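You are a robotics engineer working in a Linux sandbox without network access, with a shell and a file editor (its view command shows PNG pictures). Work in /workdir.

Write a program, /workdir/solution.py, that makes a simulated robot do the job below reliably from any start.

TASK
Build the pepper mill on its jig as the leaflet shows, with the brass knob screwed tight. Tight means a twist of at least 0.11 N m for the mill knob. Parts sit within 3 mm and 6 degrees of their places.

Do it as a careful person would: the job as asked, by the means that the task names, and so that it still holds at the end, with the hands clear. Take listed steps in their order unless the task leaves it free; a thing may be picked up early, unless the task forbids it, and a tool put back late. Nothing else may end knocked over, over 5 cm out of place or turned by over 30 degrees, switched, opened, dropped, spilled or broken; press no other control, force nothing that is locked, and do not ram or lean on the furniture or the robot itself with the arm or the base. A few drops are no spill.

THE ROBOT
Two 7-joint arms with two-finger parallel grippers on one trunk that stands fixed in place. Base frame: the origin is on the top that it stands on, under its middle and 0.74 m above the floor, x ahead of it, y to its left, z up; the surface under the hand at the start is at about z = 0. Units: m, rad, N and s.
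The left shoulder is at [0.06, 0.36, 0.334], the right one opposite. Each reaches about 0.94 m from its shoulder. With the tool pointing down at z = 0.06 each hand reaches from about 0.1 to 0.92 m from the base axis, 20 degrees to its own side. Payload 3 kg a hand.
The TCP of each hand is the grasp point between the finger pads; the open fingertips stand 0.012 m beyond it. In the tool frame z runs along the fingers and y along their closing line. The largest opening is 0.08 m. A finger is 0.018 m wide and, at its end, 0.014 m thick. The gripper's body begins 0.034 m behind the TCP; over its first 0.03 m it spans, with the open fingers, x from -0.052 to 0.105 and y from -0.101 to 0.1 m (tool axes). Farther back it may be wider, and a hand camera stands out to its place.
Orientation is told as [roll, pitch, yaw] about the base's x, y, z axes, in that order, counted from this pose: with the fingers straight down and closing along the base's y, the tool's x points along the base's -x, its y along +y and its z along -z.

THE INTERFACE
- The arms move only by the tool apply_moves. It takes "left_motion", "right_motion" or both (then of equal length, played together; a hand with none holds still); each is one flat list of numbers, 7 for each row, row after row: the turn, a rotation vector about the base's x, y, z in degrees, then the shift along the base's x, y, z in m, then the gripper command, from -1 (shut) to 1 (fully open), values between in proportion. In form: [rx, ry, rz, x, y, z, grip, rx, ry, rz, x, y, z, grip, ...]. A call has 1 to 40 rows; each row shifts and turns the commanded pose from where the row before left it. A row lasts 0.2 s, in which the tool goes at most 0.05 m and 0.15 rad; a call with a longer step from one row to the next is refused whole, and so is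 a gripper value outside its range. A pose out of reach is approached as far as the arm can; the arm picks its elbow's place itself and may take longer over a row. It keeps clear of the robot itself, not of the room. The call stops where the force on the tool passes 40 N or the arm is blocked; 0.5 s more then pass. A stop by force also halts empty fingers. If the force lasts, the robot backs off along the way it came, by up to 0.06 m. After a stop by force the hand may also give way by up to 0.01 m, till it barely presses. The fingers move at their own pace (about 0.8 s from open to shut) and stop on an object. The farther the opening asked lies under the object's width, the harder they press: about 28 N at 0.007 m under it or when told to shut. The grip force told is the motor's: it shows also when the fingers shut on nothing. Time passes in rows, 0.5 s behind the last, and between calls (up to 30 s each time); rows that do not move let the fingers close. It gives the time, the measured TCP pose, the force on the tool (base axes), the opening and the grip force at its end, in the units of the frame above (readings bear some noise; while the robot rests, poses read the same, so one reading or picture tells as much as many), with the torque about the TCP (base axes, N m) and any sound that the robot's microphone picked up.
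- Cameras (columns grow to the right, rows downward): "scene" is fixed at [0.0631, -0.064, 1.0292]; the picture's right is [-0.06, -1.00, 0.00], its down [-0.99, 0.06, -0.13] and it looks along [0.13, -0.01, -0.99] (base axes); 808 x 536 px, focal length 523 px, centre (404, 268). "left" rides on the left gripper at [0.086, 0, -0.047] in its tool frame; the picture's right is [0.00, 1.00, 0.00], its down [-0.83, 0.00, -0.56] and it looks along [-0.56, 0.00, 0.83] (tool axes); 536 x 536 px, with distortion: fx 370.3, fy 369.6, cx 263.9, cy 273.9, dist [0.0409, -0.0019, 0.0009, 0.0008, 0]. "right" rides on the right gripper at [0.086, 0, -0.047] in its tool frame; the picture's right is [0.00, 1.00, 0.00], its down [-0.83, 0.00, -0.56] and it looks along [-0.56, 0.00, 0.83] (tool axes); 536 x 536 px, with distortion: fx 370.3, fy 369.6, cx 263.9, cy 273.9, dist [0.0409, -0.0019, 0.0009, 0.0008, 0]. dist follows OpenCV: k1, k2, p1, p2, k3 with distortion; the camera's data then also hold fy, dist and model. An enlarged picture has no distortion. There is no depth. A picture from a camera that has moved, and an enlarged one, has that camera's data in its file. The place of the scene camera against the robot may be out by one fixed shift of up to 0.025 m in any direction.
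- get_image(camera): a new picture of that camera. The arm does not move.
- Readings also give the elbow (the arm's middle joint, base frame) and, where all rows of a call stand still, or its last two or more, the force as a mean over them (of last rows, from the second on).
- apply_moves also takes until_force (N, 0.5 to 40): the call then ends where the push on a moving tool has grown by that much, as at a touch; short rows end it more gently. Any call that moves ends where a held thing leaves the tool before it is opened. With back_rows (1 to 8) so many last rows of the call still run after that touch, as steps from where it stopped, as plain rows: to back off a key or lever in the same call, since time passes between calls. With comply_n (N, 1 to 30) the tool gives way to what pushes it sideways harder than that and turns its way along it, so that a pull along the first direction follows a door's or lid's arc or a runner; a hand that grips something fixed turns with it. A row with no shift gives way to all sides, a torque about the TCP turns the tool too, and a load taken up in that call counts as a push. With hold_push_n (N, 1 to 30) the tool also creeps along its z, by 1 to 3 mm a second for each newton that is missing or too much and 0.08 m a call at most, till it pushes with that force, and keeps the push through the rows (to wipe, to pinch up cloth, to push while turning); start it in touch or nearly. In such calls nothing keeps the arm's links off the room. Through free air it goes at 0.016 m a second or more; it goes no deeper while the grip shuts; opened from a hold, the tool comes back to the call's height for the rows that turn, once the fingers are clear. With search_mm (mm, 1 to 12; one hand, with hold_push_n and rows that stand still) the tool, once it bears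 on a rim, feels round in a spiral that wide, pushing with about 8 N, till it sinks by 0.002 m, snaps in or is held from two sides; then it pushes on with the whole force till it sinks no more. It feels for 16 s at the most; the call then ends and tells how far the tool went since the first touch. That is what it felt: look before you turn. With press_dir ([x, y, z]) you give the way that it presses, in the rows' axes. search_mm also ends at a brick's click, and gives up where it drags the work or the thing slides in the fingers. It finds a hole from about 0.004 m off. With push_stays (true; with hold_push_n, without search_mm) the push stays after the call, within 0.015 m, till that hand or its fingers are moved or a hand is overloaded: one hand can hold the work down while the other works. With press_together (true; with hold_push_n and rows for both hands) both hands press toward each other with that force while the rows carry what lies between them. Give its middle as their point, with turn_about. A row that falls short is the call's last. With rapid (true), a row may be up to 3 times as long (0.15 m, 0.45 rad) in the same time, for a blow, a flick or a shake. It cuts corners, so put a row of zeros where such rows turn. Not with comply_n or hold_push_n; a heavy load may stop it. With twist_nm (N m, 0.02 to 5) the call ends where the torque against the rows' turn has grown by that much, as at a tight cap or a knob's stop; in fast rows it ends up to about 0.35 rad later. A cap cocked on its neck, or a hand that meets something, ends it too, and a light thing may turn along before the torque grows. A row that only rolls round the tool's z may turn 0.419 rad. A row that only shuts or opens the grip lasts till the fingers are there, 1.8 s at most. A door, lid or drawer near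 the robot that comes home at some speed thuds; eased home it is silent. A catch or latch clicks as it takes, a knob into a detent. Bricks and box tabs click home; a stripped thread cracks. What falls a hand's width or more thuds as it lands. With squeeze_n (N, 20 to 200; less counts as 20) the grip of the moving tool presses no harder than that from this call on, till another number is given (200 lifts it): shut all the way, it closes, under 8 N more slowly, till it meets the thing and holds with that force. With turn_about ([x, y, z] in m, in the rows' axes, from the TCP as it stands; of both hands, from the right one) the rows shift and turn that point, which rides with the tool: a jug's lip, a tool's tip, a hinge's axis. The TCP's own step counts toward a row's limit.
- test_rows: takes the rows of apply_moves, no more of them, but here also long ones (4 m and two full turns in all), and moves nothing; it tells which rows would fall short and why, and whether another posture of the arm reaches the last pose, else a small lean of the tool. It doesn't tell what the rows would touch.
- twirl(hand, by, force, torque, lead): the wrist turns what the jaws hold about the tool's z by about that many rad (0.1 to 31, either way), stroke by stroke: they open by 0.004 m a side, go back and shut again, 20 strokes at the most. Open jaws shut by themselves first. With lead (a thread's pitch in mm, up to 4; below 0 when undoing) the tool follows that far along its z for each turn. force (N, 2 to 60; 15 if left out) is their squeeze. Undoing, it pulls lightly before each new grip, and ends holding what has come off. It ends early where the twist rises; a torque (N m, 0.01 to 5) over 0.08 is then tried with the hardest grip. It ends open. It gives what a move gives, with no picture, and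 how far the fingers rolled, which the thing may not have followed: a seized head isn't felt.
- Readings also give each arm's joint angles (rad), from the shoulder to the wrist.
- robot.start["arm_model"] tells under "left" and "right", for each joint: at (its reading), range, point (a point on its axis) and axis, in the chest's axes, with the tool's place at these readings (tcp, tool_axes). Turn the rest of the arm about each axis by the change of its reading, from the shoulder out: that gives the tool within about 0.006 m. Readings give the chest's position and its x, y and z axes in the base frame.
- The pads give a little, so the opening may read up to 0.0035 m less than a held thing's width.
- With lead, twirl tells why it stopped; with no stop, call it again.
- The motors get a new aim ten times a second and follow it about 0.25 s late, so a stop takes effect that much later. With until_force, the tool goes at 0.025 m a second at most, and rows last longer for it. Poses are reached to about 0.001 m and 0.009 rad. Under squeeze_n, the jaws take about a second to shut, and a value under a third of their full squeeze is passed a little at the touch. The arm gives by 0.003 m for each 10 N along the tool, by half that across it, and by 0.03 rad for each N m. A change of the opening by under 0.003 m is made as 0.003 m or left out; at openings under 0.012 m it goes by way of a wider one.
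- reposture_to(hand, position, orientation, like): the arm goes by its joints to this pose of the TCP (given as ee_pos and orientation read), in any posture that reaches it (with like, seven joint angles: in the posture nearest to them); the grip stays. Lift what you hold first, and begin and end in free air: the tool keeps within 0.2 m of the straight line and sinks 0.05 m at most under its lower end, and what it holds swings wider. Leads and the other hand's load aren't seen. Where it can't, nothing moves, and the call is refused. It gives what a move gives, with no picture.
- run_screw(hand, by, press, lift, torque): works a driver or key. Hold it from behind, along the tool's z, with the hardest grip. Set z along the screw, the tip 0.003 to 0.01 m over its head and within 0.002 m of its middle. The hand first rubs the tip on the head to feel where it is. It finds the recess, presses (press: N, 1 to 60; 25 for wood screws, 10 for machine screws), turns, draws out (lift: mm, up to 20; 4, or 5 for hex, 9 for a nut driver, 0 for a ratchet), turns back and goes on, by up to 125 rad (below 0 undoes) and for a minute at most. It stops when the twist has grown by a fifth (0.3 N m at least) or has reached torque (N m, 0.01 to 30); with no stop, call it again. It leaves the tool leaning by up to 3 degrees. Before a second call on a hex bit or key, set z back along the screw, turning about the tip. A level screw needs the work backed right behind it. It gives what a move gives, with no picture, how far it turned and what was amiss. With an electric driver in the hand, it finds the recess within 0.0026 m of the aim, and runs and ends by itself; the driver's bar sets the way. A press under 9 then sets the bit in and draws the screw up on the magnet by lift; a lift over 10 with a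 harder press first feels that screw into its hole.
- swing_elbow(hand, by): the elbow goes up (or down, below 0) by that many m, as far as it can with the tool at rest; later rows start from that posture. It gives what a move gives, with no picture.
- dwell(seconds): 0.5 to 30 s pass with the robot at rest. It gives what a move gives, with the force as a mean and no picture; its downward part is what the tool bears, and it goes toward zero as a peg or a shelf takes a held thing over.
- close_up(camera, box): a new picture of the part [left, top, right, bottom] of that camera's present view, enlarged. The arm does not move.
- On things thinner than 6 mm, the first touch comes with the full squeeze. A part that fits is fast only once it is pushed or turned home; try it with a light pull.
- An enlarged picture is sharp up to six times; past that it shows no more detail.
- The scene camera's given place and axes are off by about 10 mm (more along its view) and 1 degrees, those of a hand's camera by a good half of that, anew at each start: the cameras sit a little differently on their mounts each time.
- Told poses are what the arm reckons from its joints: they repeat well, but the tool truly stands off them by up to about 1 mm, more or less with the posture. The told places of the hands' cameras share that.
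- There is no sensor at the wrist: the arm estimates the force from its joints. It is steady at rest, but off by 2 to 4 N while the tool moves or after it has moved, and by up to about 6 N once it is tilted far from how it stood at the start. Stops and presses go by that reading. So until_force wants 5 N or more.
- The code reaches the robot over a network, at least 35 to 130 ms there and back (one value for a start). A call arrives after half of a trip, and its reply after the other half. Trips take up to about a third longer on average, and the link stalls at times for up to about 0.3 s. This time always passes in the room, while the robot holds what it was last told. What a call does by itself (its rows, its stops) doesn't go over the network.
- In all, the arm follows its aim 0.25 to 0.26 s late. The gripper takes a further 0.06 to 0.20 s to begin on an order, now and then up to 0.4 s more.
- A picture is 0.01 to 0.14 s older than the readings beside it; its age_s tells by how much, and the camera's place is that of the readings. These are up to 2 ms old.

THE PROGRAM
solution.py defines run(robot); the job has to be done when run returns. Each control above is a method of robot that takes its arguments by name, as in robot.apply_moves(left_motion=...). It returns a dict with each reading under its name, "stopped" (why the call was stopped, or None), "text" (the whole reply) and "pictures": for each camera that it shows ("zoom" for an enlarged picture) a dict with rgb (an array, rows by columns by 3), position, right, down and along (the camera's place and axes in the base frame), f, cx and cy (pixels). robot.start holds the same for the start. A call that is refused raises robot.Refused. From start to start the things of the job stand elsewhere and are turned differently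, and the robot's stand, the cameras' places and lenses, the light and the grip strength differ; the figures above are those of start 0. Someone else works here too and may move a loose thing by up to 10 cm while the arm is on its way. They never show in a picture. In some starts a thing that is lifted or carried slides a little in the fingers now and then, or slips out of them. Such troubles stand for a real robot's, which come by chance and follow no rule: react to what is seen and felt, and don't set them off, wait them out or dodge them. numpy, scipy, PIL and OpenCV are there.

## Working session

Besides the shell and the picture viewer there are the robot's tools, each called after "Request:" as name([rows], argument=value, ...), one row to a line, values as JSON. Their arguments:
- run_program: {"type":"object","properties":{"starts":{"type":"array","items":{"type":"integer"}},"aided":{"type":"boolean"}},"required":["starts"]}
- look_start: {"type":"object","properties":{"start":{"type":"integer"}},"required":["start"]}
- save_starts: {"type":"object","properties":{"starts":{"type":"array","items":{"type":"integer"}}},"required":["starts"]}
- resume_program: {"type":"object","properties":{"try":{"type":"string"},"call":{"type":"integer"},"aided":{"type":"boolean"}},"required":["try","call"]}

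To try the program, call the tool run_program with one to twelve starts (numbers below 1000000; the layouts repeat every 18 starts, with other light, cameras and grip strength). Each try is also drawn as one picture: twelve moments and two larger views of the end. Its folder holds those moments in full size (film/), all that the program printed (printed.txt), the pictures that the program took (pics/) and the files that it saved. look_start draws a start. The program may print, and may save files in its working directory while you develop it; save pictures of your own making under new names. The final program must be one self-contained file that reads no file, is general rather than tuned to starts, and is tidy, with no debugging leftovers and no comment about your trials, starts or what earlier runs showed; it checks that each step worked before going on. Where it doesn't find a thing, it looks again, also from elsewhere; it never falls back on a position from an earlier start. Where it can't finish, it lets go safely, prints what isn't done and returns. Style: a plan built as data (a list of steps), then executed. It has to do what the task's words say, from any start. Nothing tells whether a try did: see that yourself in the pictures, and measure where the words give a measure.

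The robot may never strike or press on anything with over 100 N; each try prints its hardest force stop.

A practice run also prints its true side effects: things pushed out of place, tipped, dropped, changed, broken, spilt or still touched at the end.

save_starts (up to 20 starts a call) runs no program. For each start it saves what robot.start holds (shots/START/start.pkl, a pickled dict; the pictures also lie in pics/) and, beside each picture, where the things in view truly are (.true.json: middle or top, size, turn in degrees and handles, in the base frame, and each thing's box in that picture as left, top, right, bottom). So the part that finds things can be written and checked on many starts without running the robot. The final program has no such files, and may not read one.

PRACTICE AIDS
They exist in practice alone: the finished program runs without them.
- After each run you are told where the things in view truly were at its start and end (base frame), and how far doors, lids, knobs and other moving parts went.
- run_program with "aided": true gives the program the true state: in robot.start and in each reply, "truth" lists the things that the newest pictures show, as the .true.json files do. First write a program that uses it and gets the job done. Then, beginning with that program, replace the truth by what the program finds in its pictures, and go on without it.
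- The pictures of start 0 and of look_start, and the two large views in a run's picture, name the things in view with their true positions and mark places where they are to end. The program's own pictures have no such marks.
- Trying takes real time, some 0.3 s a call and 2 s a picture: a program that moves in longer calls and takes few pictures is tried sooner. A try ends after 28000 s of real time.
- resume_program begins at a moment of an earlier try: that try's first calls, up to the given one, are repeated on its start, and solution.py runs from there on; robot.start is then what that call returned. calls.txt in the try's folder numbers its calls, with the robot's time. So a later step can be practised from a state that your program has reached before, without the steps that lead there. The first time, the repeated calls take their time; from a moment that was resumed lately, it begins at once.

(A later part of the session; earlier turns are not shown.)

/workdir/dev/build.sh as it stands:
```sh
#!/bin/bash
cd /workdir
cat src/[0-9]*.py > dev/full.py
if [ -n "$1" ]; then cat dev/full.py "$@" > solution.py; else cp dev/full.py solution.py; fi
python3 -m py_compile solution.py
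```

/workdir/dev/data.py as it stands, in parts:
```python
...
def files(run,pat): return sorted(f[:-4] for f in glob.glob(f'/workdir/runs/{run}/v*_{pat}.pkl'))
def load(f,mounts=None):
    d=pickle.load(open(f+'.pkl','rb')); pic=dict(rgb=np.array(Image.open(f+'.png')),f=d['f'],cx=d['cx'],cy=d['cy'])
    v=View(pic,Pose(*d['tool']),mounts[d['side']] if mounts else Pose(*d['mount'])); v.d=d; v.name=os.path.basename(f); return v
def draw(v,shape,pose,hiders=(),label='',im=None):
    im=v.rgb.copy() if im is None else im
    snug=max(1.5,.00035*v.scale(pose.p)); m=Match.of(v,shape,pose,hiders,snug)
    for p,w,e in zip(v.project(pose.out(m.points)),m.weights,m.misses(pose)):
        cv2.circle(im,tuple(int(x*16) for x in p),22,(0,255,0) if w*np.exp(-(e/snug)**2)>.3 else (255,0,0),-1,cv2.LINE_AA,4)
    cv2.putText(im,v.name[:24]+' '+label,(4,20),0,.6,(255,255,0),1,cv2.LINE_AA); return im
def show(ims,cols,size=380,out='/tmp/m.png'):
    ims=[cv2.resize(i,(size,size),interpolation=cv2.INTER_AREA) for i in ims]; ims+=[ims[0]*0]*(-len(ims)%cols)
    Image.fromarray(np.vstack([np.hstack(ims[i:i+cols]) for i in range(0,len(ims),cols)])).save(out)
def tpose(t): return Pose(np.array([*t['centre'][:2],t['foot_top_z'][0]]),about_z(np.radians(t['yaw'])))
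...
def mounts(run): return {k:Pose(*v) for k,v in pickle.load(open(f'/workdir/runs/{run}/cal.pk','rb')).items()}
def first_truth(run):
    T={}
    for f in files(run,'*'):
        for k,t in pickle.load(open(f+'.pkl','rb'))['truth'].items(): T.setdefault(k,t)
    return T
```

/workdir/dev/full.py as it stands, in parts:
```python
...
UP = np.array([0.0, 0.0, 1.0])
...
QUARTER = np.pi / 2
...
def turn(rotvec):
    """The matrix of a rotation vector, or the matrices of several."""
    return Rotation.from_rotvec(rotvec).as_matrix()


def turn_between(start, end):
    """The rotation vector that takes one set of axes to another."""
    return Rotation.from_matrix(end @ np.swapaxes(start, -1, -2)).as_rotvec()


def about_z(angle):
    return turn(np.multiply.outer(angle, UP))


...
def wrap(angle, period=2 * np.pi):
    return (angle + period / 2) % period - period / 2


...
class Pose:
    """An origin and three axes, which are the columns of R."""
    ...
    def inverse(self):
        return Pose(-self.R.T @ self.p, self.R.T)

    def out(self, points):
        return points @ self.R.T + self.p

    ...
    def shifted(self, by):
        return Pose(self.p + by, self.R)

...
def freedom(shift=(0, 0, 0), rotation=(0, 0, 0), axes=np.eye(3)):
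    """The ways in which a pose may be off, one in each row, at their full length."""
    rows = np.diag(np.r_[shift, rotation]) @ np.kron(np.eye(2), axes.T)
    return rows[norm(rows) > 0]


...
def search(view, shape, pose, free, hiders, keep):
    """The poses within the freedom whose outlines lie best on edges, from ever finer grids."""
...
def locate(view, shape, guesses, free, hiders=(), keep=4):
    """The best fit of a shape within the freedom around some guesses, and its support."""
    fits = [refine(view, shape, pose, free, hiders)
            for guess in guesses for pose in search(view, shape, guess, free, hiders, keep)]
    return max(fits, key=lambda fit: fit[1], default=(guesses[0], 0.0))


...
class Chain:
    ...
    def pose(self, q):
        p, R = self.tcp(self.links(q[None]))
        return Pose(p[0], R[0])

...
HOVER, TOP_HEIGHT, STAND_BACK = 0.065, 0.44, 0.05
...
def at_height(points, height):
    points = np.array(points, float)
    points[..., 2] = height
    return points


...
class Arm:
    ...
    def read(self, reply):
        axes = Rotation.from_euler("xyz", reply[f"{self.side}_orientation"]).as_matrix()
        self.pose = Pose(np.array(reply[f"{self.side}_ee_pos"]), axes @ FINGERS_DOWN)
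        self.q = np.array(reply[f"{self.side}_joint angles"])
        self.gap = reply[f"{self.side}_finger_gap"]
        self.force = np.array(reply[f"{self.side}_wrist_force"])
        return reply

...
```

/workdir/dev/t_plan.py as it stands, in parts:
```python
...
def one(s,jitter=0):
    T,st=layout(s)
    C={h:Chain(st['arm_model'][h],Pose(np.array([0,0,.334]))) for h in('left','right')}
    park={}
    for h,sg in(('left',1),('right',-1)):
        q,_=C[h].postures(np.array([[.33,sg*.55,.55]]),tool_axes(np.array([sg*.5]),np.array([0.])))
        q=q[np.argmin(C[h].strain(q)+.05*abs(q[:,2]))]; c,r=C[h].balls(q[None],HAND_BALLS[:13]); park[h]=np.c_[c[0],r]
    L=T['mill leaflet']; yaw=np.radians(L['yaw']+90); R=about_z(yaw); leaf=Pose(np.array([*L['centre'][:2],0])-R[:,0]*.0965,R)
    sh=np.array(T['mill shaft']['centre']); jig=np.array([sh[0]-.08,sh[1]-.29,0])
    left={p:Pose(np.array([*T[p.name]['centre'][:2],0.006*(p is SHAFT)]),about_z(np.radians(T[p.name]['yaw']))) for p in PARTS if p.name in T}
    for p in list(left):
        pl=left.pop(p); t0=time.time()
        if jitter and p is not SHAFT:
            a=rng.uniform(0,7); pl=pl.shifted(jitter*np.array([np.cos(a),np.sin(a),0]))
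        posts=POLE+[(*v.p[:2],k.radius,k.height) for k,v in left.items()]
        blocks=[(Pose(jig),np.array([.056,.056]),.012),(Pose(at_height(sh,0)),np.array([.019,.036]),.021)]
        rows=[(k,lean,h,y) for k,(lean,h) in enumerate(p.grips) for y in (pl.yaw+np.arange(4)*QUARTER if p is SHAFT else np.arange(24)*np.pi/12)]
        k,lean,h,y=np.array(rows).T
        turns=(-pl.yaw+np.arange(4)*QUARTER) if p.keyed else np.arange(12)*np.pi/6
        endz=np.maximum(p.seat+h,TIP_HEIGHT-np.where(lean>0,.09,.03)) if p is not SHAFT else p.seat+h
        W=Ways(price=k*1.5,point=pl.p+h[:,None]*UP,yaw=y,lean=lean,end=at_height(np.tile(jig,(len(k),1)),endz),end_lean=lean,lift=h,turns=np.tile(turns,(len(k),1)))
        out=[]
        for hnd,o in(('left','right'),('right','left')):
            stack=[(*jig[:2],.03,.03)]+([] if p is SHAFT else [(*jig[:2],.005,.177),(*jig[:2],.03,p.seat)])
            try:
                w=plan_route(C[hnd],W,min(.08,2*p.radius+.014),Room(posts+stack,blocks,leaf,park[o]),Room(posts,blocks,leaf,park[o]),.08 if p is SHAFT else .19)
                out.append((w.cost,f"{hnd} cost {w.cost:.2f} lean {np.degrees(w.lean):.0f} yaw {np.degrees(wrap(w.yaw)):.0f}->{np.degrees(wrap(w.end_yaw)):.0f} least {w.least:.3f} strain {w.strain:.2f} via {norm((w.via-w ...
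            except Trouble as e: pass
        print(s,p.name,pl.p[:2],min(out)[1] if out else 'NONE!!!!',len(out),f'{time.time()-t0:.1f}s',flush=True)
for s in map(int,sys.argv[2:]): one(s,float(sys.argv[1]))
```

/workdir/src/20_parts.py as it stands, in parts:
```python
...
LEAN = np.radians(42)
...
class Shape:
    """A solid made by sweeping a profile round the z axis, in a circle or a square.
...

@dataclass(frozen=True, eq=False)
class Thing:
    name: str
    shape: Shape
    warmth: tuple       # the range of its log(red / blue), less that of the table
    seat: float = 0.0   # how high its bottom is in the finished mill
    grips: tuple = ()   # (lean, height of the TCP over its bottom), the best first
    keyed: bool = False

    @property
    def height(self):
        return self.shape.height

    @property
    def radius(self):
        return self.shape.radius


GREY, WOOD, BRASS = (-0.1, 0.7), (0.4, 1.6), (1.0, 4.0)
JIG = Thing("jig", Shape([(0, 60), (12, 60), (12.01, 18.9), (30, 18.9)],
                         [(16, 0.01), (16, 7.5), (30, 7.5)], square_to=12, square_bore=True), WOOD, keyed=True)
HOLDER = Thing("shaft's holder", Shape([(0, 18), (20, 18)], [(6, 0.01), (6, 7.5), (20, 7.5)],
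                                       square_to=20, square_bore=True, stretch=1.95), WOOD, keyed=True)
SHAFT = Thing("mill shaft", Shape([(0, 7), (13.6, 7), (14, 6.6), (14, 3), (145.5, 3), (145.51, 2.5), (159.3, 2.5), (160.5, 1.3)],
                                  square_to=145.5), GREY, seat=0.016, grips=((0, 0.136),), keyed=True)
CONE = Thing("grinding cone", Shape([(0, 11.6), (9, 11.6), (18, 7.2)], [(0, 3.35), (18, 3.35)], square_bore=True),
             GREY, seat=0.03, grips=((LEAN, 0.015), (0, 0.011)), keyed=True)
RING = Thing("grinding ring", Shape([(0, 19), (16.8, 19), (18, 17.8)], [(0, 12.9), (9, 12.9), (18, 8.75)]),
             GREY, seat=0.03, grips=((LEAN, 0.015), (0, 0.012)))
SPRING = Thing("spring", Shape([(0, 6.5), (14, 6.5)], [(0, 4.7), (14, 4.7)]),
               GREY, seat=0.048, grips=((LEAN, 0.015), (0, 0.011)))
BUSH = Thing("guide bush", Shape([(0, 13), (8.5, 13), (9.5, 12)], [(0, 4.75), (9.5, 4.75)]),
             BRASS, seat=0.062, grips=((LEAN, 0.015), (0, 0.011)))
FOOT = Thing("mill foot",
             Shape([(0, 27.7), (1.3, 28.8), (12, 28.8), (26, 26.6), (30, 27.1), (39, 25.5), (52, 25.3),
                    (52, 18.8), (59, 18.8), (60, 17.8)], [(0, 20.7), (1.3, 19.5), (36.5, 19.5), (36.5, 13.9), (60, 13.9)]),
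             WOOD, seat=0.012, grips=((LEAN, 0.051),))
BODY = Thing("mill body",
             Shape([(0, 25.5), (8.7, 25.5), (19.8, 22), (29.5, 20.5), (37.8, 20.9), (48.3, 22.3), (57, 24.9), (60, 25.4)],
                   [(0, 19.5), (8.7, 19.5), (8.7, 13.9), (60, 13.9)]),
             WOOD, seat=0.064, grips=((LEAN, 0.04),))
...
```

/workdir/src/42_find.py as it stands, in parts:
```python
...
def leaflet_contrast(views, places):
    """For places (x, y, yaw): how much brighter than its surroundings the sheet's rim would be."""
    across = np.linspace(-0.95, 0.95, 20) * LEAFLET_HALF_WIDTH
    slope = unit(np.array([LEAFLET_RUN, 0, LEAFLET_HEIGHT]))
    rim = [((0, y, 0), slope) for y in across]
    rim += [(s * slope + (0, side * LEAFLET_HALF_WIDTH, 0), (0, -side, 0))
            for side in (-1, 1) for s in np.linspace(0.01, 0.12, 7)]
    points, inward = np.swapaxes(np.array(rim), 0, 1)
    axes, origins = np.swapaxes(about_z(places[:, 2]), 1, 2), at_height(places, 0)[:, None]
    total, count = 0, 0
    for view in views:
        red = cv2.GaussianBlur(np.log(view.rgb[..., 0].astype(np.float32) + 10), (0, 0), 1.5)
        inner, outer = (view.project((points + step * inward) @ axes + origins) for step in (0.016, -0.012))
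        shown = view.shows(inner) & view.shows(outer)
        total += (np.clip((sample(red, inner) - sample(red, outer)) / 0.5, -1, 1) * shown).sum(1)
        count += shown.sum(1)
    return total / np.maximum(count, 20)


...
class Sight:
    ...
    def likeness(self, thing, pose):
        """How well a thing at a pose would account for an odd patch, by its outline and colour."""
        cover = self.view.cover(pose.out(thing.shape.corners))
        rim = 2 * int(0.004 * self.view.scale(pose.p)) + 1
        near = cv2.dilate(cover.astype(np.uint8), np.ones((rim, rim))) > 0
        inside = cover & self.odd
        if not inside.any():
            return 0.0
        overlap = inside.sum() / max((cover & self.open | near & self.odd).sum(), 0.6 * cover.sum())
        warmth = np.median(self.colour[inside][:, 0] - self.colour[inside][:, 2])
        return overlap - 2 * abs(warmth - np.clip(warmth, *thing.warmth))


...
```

View /tmp/m.png

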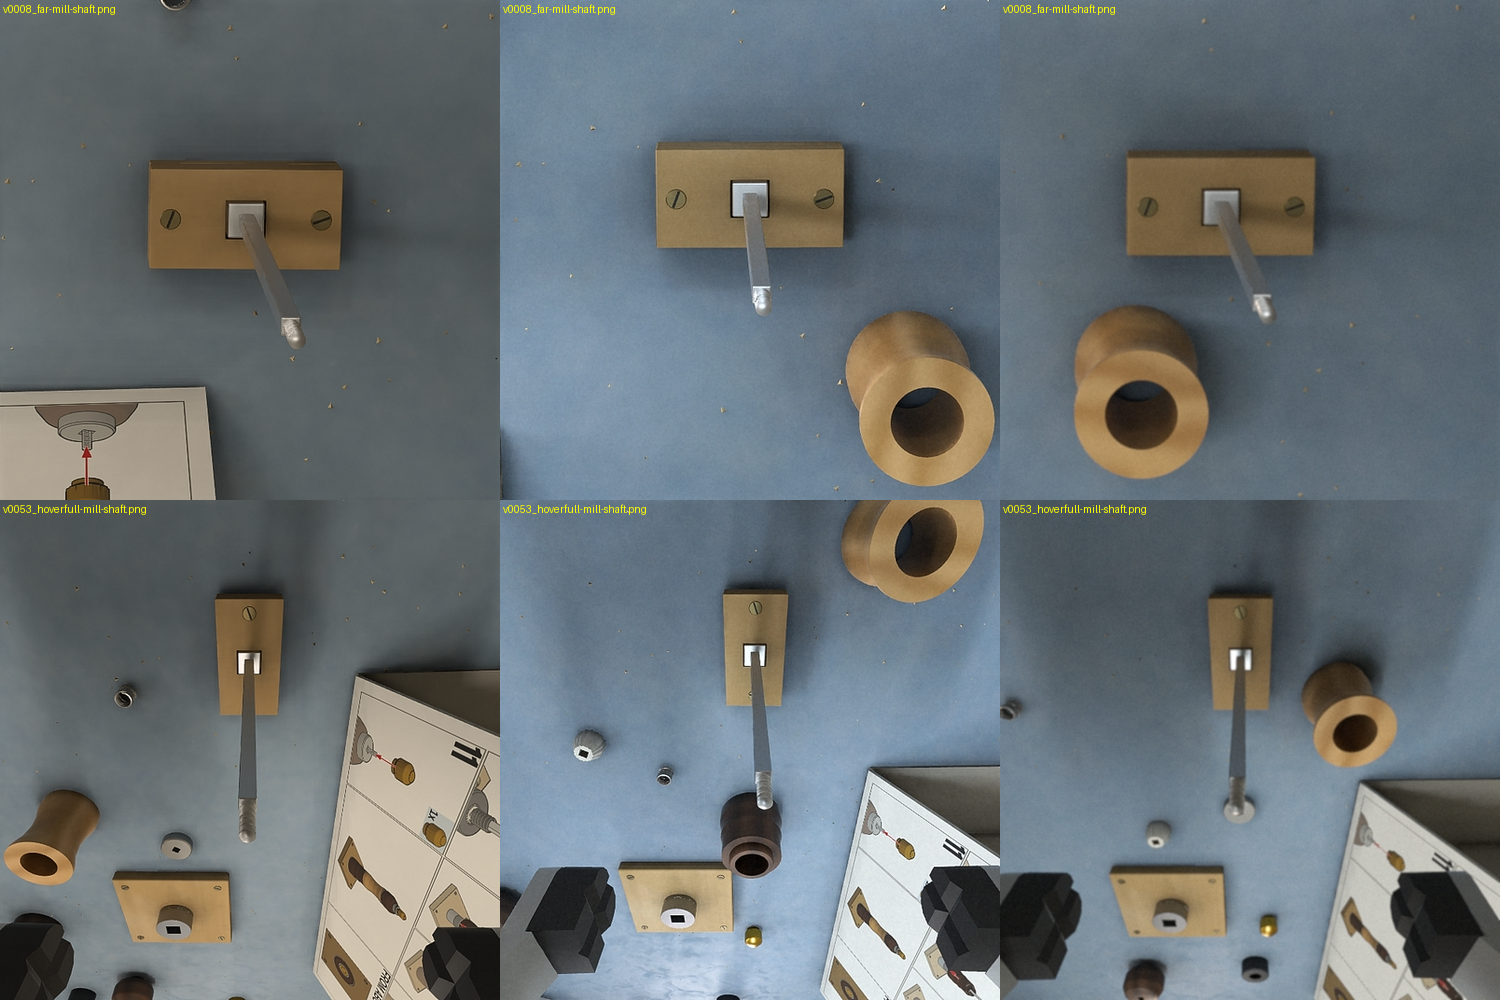

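```bash
cd /workdir && python3 - <<'E'
import re
s=open('src/20_parts.py').read()
a=s.index('@dataclass(frozen=True, eq=False)\nclass Thing')
s=s[:a]+'''@dataclass(frozen=True, eq=False)
class Thing:
    name: str
    shape: Shape
    colour: tuple       # ranges of its log(red / blue) and its log brightness, less those of the table
    seat: float = 0.0   # how high its bottom is in the finished mill
    grips: tuple = ()   # (lean, height of the TCP over its bottom), the best first
    waist: float = 0.0  # where along its axis it is taken when it has fallen
    rests: tuple = ()   # the tilts, in degrees, at which it can lie on the table
    keyed: bool = False

    @property
    def height(self):
        return self.shape.height

    @property
    def radius(self):
        return self.shape.radius

    @property
    def size(self):
        return np.hypot(self.height, 2 * self.radius)

    def middle(self, pose):
        return pose.out(self.height / 2 * UP)


STEEL, DARK_STEEL, BRASS = ((0, 0.45), (-0.5, 1.5)), ((0, 0.35), (-1.2, -0.2)), ((0.9, 3), (-1, 1))
BEECH, WALNUT = ((0.5, 1.2), (-0.25, 0.6)), ((0.25, 0.8), (-1.2, -0.3))
THREADED_END = [(145.51, 2.5), (158, 2.5), (159.25, 2.17), (160.17, 1.25), (160.5, 0.02)]

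JIG = Thing("jig", Shape([(0, 60), (12, 60), (12.01, 18.9), (30, 18.9)],
                         [(16, 0.01), (16, 7.5), (30, 7.5)], square_to=12, square_bore=True), BEECH, keyed=True)
HOLDER = Thing("shaft's holder", Shape([(0, 19), (20, 19)], [(6, 0.01), (6, 7.7), (20, 7.7)],
                                       square_to=20, square_bore=True, stretch=1.9), BEECH, keyed=True)
SHAFT = Thing("mill shaft", Shape([(0, 7), (13.6, 7), (14, 6.6), (14, 3), (145.5, 3), *THREADED_END], square_to=145.5),
              STEEL, seat=0.016, grips=((0, 0.136),), waist=0.12, rests=(91.7,), keyed=True)
CONE = Thing("grinding cone", Shape([(0, 11.6), (9, 11.6), (18, 7.2)], [(0, 3.35), (18, 3.35)], square_bore=True),
             STEEL, seat=0.03, grips=((LEAN, 0.015), (0, 0.011)), waist=0.007, rests=(90, 116, 180), keyed=True)
RING = Thing("grinding ring", Shape([(0, 19), (16.8, 19), (18, 17.8)], [(0, 12.9), (9, 12.9), (18, 8.75)]),
             DARK_STEEL, seat=0.03, grips=((LEAN, 0.015), (0, 0.012)), waist=0.009, rests=(90, 180))
SPRING = Thing("spring", Shape([(0, 6.5), (14, 6.5)], [(0, 4.7), (14, 4.7)]),
               DARK_STEEL, seat=0.048, grips=((LEAN, 0.015), (0, 0.011)), waist=0.007, rests=(90,))
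BUSH = Thing("guide bush", Shape([(0, 13), (8.5, 13), (9.5, 12)], [(0, 4.75), (9.5, 4.75)]),
             BRASS, seat=0.062, grips=((LEAN, 0.015), (0, 0.011)), waist=0.005, rests=(90,))
FOOT = Thing("mill foot",
             Shape([(0, 27.7), (1.3, 28.8), (12, 28.8), (26, 26.6), (30, 27.1), (39, 25.5), (52, 25.3),
                    (52, 18.8), (59, 18.8), (60, 17.8)], [(0, 20.7), (1.3, 19.5), (36.5, 19.5), (36.5, 13.9), (60, 13.9)]),
             WALNUT, seat=0.012, grips=((LEAN, 0.051),), waist=0.04, rests=(95, 180))
BODY = Thing("mill body",
             Shape([(0, 25.5), (8.7, 25.5), (19.8, 22), (29.5, 20.5), (37.8, 20.9), (48.3, 22.3), (57, 24.9), (60, 25.4)],
                   [(0, 19.5), (8.7, 19.5), (8.7, 13.9), (60, 13.9)]),
             BEECH, seat=0.064, grips=((LEAN, 0.04),), waist=0.032, rests=(90, 180))
HEAD = Thing("mill head",
             Shape([(0, 12.5), (1, 13.4), (7, 13.4), (7, 23.9), (13.5, 27.4), (26.5, 27.4), (35.4, 22.3), (38.5, 15.8)],
                   [(0, 6.1), (1.8, 4.75), (38.5, 4.75)]),
             WALNUT, seat=0.117, grips=((LEAN, 0.021), (0, 0.028)), waist=0.02, rests=(30, 90, 180))
PLATE = Thing("drive plate", Shape([(0, 15), (7.7, 15), (8.5, 14.2)], [(0, 3.35), (8.5, 3.35)], square_bore=True),
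              STEEL, seat=0.1555, grips=((0, 0.011), (LEAN, 0.015)), waist=0.004, rests=(90,), keyed=True)
KNOB = Thing("mill knob", Shape([(0, 8.1), (3, 8.1), (5, 10.9), (15.5, 10.9), (16.5, 10.4), (19.8, 7), (20.5, 5)]),
             BRASS, seat=0.164, grips=((0, 0.0135),), waist=0.01, rests=(90, 180))
PARTS = (SHAFT, CONE, RING, SPRING, BUSH, FOOT, BODY, HEAD, PLATE, KNOB)

SHAFT_END = Shape([(125, 3), (145.5, 3), *THREADED_END], square_to=145.5)
FINGER = Shape([(0, 7), (60, 7)], square_to=60, stretch=1.3)
'''
open('src/20_parts.py','w').write(s)
s=open('src/42_find.py').read()
s=s.replace('''        warmth = np.median(self.colour[inside][:, 0] - self.colour[inside][:, 2])
        return overlap - 2 * abs(warmth - np.clip(warmth, *thing.warmth))''','''        colour = np.median(self.colour[inside] @ np.array([[1, 0, -1], [1 / 3] * 3]).T, axis=0)
        return overlap - np.abs(colour - np.clip(colour, *np.transpose(thing.colour))) @ [1.5, 0.7]''')
s=s.replace("(0.016, -0.012)","(0.014, -0.014)")
open('src/42_find.py','w').write(s)
E
dev/build.sh; cat > dev/t_hold.py <<'E'
from data import *
from scipy.optimize import minimize
R3=('010_start1','010_start3','010_start11')
V=[]
for run in R3:
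    M=mounts(run); tp=tpose(first_truth(run)['mill shaft'])
    for f in files(run,'far-mill-shaft')+files(run,'hover-mill-shaft'): V.append((load(f,M),tp))
ims=[]
for v,tp in V:
    best=[]
    for hx in(18,18.5,19,19.5,20):
      for hy in(34,35,36,37):
        for hz in (20,):
            sh=Shape([(0,hx),(hz,hx)],[(6,.01),(6,7.7),(hz,7.7)],square_to=hz,square_bore=True,stretch=hy/hx)
            p,s=locate(v,sh,[Pose(at_height(tp.p,0))],freedom((.002,.002,0),(0,0,.03)),[(SHAFT.shape,tp)],keep=1); best.append((round(s,2),hx,hy,hz))
    print(sorted(best)[::-1][:3])
for run in R3:
    M=mounts(run); jig=M['jig left']
    for f in files(run,'tip-*'):
        v=load(f,M); t=v.d['truth'].get('mill shaft'); jig=M['jig '+v.d['side']]
        p,s=locate(v,SHAFT_END,[Pose(at_height(jig.p,.016),jig.R)],freedom((.008,.008,0),(0,0,.15)))
        print(run,v.name,v.d['side'],((p.p-jig.p)*1000)[:2].round(1),np.degrees(p.yaw).round(1),round(s,2),t and t['yaw'])
        if run!='010_start11': ims.append(draw(v,SHAFT_END,p))
show(ims,6,330)
E
OMP_NUM_THREADS=1 python3 dev/t_hold.py
```

```text
[(np.float64(0.65), 20, 37, 20), (np.float64(0.6), 19.5, 37, 20), (np.float64(0.58), 20, 36, 20)]
[(np.float64(0.72), 20, 37, 20), (np.float64(0.69), 19.5, 37, 20), (np.float64(0.65), 20, 36, 20)]
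[(np.float64(0.7), 20, 37, 20), (np.float64(0.64), 20, 36, 20), (np.float64(0.62), 19.5, 37, 20)]
[(np.float64(0.76), 20, 37, 20), (np.float64(0.7), 19.5, 37, 20), (np.float64(0.68), 20, 36, 20)]
[(np.float64(0.62), 20, 37, 20), (np.float64(0.57), 20, 36, 20), (np.float64(0.54), 20, 35, 20)]
[(np.float64(0.65), 20, 37, 20), (np.float64(0.59), 20, 36, 20), (np.float64(0.58), 20, 35, 20)]
010_start1 v0087_tip-grinding-cone left [0.4 0.1] 0.1 0.54 -90.0
010_start1 v0111_tip-grinding-ring left [-0.2  0. ] -0.4 0.54 -90.0
010_start1 v0135_tip-spring left [-0.5  0.3] -2.0 0.57 -91.0
010_start1 v0159_tip-guide-bush left [ 0.  -0.3] -0.9 0.58 -91.0
010_start1 v0183_tip-mill-foot left [-0.2 -0.6] -0.5 0.55 -91.0
010_start1 v0208_tip-mill-body left [ 0.1 -0.3] 0.2 0.62 -90.0
010_start1 v0232_tip-mill-head left [-0.6 -0.1] -3.1 0.6 -90.0
010_start1 v0256_tip-drive-plate left [-0.3 -0.4] 13.5 0.55 -90.0
010_start1 v0280_tip-mill-knob left [ 0.  -0.2] 0.3 0.46 -90.0
010_start3 v0087_tip-grinding-cone left [-0.3  0.5] 1.6 0.62 -90.0
010_start3 v0111_tip-grinding-ring left [-0.4 -0.1] 1.3 0.46 -89.0
010_start3 v0135_tip-spring left [-0.5  0.2] -6.0 0.44 -89.0
010_start3 v0159_tip-guide-bush left [-0.6  0.4] 5.6 0.45 -90.0
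010_start3 v0184_tip-mill-foot left [-0.2  0.3] 2.1 0.48 -90.0
010_start3 v0209_tip-mill-body left [-0.3 -0. ] -0.1 0.52 -91.0
010_start3 v0233_tip-mill-head left [0.2 0.5] 4.5 0.58 -91.0
010_start3 v0257_tip-drive-plate left [-0.4 -1. ] 0.2 0.46 -90.0
010_start3 v0281_tip-mill-knob left [0.1 0.7] -3.0 0.58 -90.0
010_start11 v0088_tip-grinding-cone left [-0.8 -0.2] -4.5 0.44 -90.0
010_start11 v0112_tip-grinding-ring left [ 0.4 -0.2] -0.1 0.51 -91.0
010_start11 v0136_tip-spring left [0.1 0.6] 0.1 0.48 -90.0
010_start11 v0160_tip-guide-bush left [-0.1  0.4] 1.6 0.49 -90.0
010_start11 v0184_tip-mill-foot left [-0.   0.1] -0.4 0.52 -90.0
```

View /tmp/m.png

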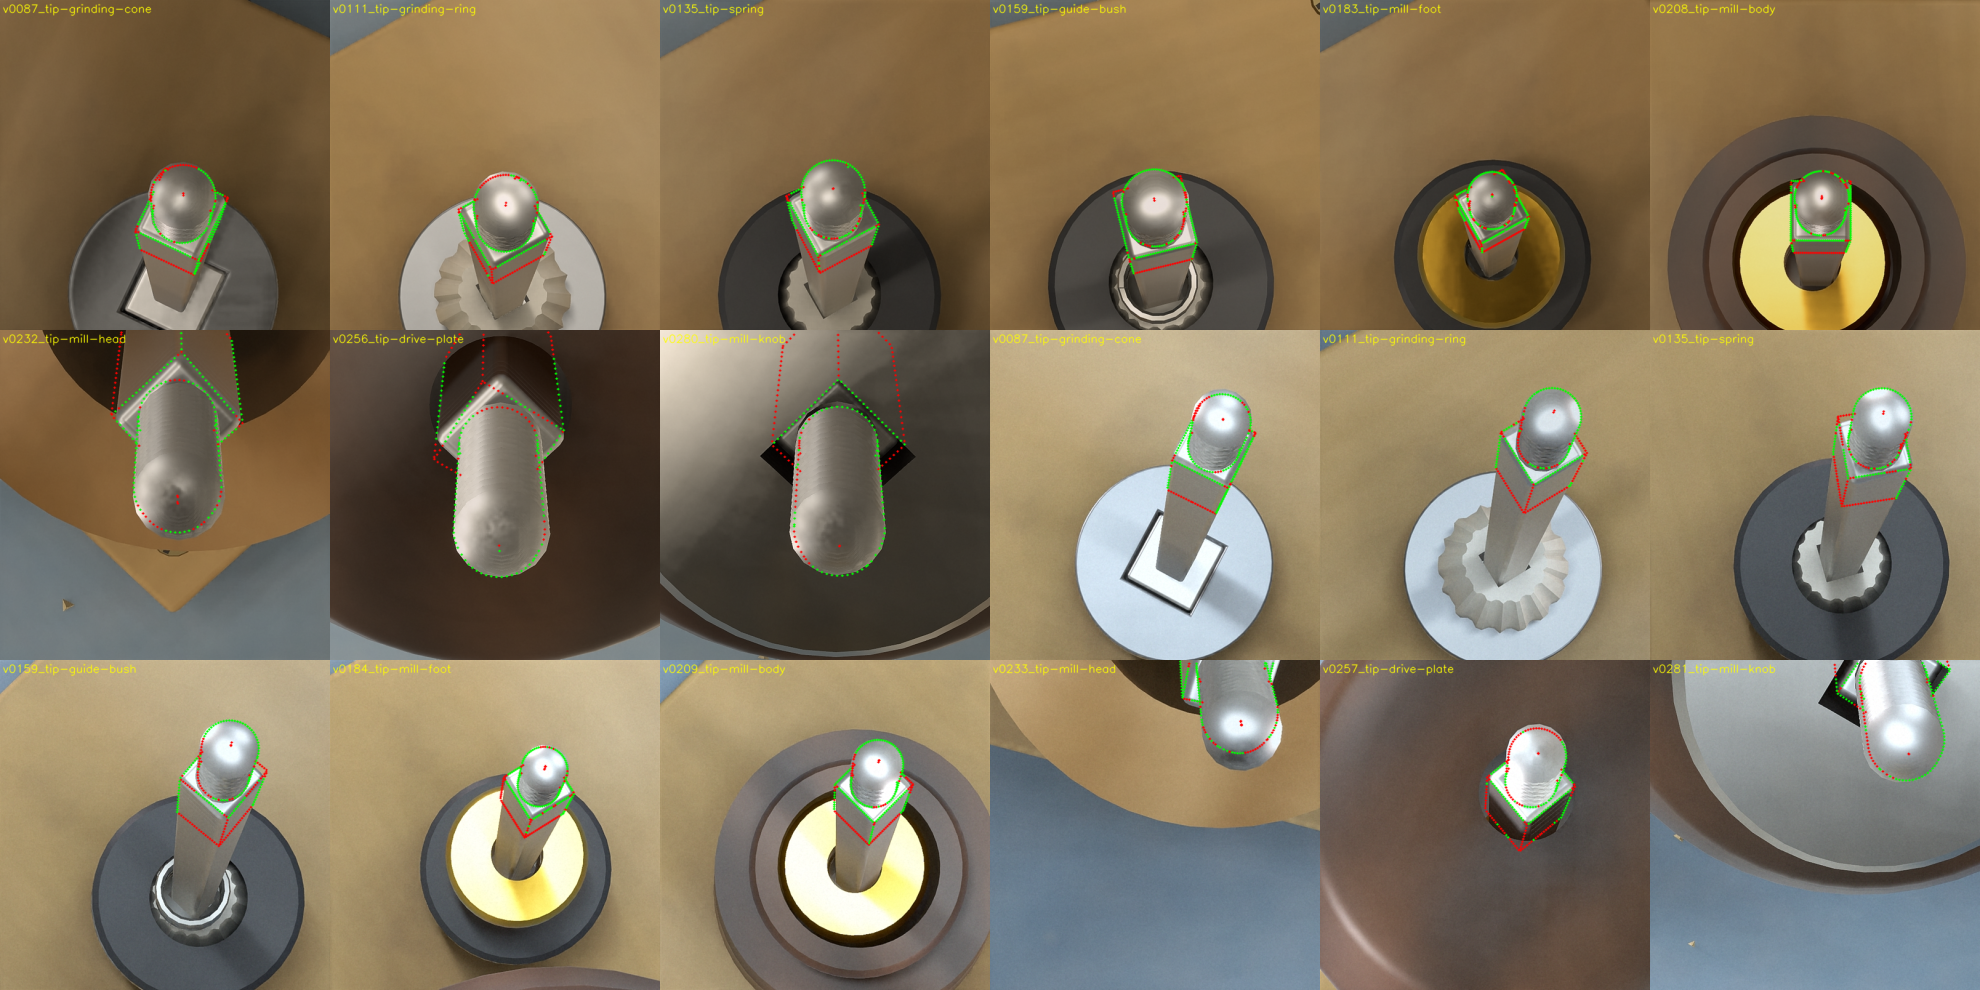

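```bash
cd /workdir && python3 - <<'E'
s=open('src/20_parts.py').read()
s=s.replace("[(145.51, 2.5), (158, 2.5), (159.25, 2.17), (160.17, 1.25), (160.5, 0.02)]","[(145.51, 2.68), (158, 2.68), (159.3, 2.3), (160.3, 1.35), (160.7, 0.02)]")
s=s.replace("Shape([(0, 19), (20, 19)], [(6, 0.01), (6, 7.7), (20, 7.7)]","Shape([(0, 20), (20, 20)], [(6, 0.01), (6, 7.5), (20, 7.5)]").replace("stretch=1.9)","stretch=1.875)")
open('src/20_parts.py','w').write(s)
E
dev/build.sh; cat > dev/t_hand.py <<'E'
from data import *
import re
def fingers(tool,gap): return [(FINGER,tool@Pose(np.array([0,s*(gap/2+.007),-.049]),about_z(QUARTER))) for s in(-1,1)]
R3=('010_start1','010_start3','010_start11'); ims=[]
for run in R3:
    M=mounts(run); T=first_truth(run); txt=open(f'/workdir/runs/{run}/printed.txt').read()
    for p in PARTS:
        n=p.name.replace(' ','-'); fh=files(run,'held-'+n)
        if not fh: continue
        hv=load(files(run,'hover-'+n)[0],M); v=load(fh[0],M); tp=tpose(T[p.name])
        sec=txt.split('== '+p.name)[1]; off=np.array([float(x) for x in re.search(r'gripped \w+ [\d.]+ \[(.*?)\]',sec).group(1).split()])
        hid=[(HOLDER.shape,Pose(at_height(tp.p,0)))] if p is SHAFT else []
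        pose,s0=locate(hv,p.shape,[tp.shifted([.002,-.001,0])],freedom((.006,.006,0),(.03*(p is SHAFT),.03*(p is SHAFT),.25*p.keyed)),hid)
        inv=Pose(pose.p+p.height*UP,pose.R@turn([np.pi,0,0])); _,si=locate(hv,p.shape,[inv],freedom((.002,.002,0)),keep=1)
        tool=Pose(hv.tool.p-HOVER*UP+off,hv.tool.R)
        held=tool.inverse()@pose; held.p[1]*=0
        guess=v.tool@held; hid=fingers(v.tool,v.d['gap']); t0=time.time()
        frame=np.c_[np.cross(v.tool.R[:,1],UP),v.tool.R[:,1],UP]
        free=freedom((.002,.0015,.008),(.02,.08,.1*p.keyed),frame)
        fit,s1=locate(v,p.shape,[guess],free,hid,keep=3)
        t=v.d['truth'].get(p.name)
        print(f'{run[4:]:8}{n:14} hover {s0:.2f} inv {si:.2f} err {((pose.p-tp.p)*1000)[:2].round(1)} dyaw {np.degrees(wrap(pose.yaw-tp.yaw)):.0f} | held {s1:.2f} d {((fit.p-guess.p)@frame*1000).round(1)} rot {np.degrees(turn_between(guess.R,fit.R)@frame).round(1)} vs truth',t and ((p.middle(fit)-t['centre'])@frame*1000).round(1),t and t['tilt'],f'{time.time()-t0:.1f}s')
        ims.append(draw(v,p.shape,fit,hid))
show(ims[:20],5,400)
E
OMP_NUM_THREADS=1 python3 dev/t_hand.py
```

```text
start1  mill-shaft     hover 0.72 inv 0.45 err [0.1 1.1] dyaw -1 | held 0.78 d [ 1.6  0.2 -1.6] rot [ 0.1 -0.3  1. ] vs truth [ 0.4 -0.  -1.1] 0 0.4s
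start1  grinding-cone  hover 0.50 inv 0.39 err [ 0.4 -1.1] dyaw -0 | held 0.41 d [-0.6 -0.   4.2] rot [ 0.2 -1.8  2.4] vs truth [-0.7  0.9  4.2] 0 0.7s
start1  grinding-ring  hover 0.79 inv 0.45 err [1.  0.2] dyaw 0 | held 0.82 d [0.3 0.  0.5] rot [-0.1 -0.1 -0. ] vs truth [0.3 0.3 0.5] 0 0.9s
start1  spring         hover 0.56 inv 0.56 err [2.2 0.2] dyaw 0 | held 0.89 d [-2.   0.1  8.9] rot [-0.6 -6.6  0. ] vs truth [-1.1  1.2  8. ] 0 1.2s
start1  guide-bush     hover 0.83 inv 0.76 err [0.1 0.3] dyaw 0 | held 0.77 d [-0.1  0.   1.3] rot [ 0.3 -0.4 -0. ] vs truth [-0.5 -0.6  0.6] 0 1.2s
start1  mill-foot      hover 0.42 inv 0.19 err [1.  0.3] dyaw 0 | held 0.65 d [0.6 0.  2.1] rot [ 0.   0.1 -0. ] vs truth [0.3 0.5 1.5] 0 0.7s
start1  mill-body      hover 0.46 inv 0.23 err [0.8 0.1] dyaw 0 | held 0.82 d [-1.  -0.   2.2] rot [ 0.  -0.1 -0. ] vs truth [-0.4  1.1  1.3] 0 0.6s
start1  mill-head      hover 0.62 inv 0.17 err [0.3 0.4] dyaw 0 | held 0.86 d [-1.2 -0.   1.1] rot [ 0.  -0.6 -0. ] vs truth [-0.9  0.   0.8] 0 0.5s
start1  drive-plate    hover 0.69 inv 0.63 err [-0.1  1.1] dyaw 1 | held 0.71 d [-1.4  0.2  1.1] rot [ 0.7  0.8 -1.6] vs truth [-1.3  1.2  1.4] 1 0.8s
start1  mill-knob      hover 0.67 inv 0.38 err [0.2 1.2] dyaw 0 | held 0.81 d [-0.7  0.1  0.5] rot [0.4 0.8 0. ] vs truth [-0.6  1.   1.4] 1 0.8s
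start3  mill-shaft     hover 0.76 inv 0.53 err [-0.1  1.3] dyaw 2 | held 0.65 d [ 1.7  0.1 -0.9] rot [ 0.1 -1.6 -0.9] vs truth [-1.1 -0.1 -1.2] 0 0.4s
start3  grinding-cone  hover 0.38 inv 0.35 err [0.5 0.6] dyaw 0 | held 0.44 d [-0.9 -0.2  3.5] rot [ 0.1  1.  -3.3] vs truth [-0.7 -0.5  4.4] 1 0.8s
start3  grinding-ring  hover 0.63 inv 0.53 err [-0.3  0.1] dyaw 0 | held 0.83 d [0.5 0.  1.7] rot [0.1 0.5 0. ] vs truth [1.  0.4 1. ] 0 0.9s
start3  spring         hover 0.51 inv 0.51 err [0.3 1.7] dyaw 0 | held 0.69 d [0.5 0.5 0.5] rot [ 2.5 -9.9 -0.2] vs truth [1.  0.6 0.2] 0 1.4s
start3  guide-bush     hover 0.76 inv 0.67 err [0.7 0.6] dyaw 0 | held 0.79 d [0.2 0.  0.6] rot [ 0.4 -0.4  0. ] vs truth [ 0.6 -0.3  1.6] 0 1.0s
start3  mill-foot      hover 0.36 inv 0.15 err [0.3 1. ] dyaw 0 | held 0.65 d [-0.5 -0.2  1.2] rot [ 0.   0.1 -0. ] vs truth [0.1 0.  1.4] 1 0.7s
start3  mill-body      hover 0.39 inv 0.18 err [ 0.4 -0.4] dyaw 0 | held 0.93 d [-0.5 -0.1  1.3] rot [ 0.3  0.2 -0. ] vs truth [1.1 0.2 2.1] 0 0.6s
start3  mill-head      hover 0.47 inv 0.15 err [-1.   0.2] dyaw 0 | held 0.84 d [-0.9 -0.1 -5.4] rot [-0.  -1.9  0. ] vs truth [-1.  -0.5  1.1] 1 0.6s
start3  drive-plate    hover 0.75 inv 0.73 err [ 0.8 -0.9] dyaw 0 | held 0.77 d [-0.9  0.1  0.5] rot [ 0.1  0.6 -0. ] vs truth [ 0.1 -0.   1.5] 0 0.8s
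start3  mill-knob      hover 0.61 inv 0.36 err [0.3 0.2] dyaw 0 | held 0.84 d [-1.4  0.3  2.2] rot [ 2.7 -6.4 -0.2] vs truth [-2.2 -0.4  2.9] 2 0.5s
start11 mill-shaft     hover 0.67 inv 0.43 err [0.7 0.5] dyaw 0 | held 0.63 d [ 1.1  0.4 -1.9] rot [ 0.1 -1.  -0. ] vs truth [ 2.   0.5 -1.1] 0 0.4s
start11 grinding-cone  hover 0.40 inv 0.32 err [-0.3  0.3] dyaw -1 | held 0.40 d [-1.4  0.3  1.2] rot [ 0.1  1.6 -0.4] vs truth [-0.  -0.   1.2] 0 0.8s
start11 grinding-ring  hover 0.49 inv 0.45 err [-0.6 -1.3] dyaw 0 | held 0.78 d [0.7 0.2 0.2] rot [-0.1  1.3 -0. ] vs truth [-0.   0.9  1.9] 1 0.9s
start11 spring         hover 0.42 inv 0.42 err [ 0.6 -0.5] dyaw 0 | held 0.65 d [1.9 0.4 0.3] rot [-0.  -9.7 -0. ] vs truth [0.9 0.7 0.6] 0 1.4s
start11 guide-bush     hover 0.67 inv 0.62 err [ 0.7 -0.4] dyaw 0 | held 0.77 d [-0.2  0.2  1.5] rot [ 0.3 -0.9 -0. ] vs truth [-0.2 -0.1  1.5] 1 1.2s
start11 mill-foot      hover 0.33 inv 0.17 err [-0.9 -0.3] dyaw 0 | held 0.70 d [2.4 0.2 2.2] rot [-0.1 -4.   0.1] vs truth [-0.7  0.3  2.2] 4 0.7s
```

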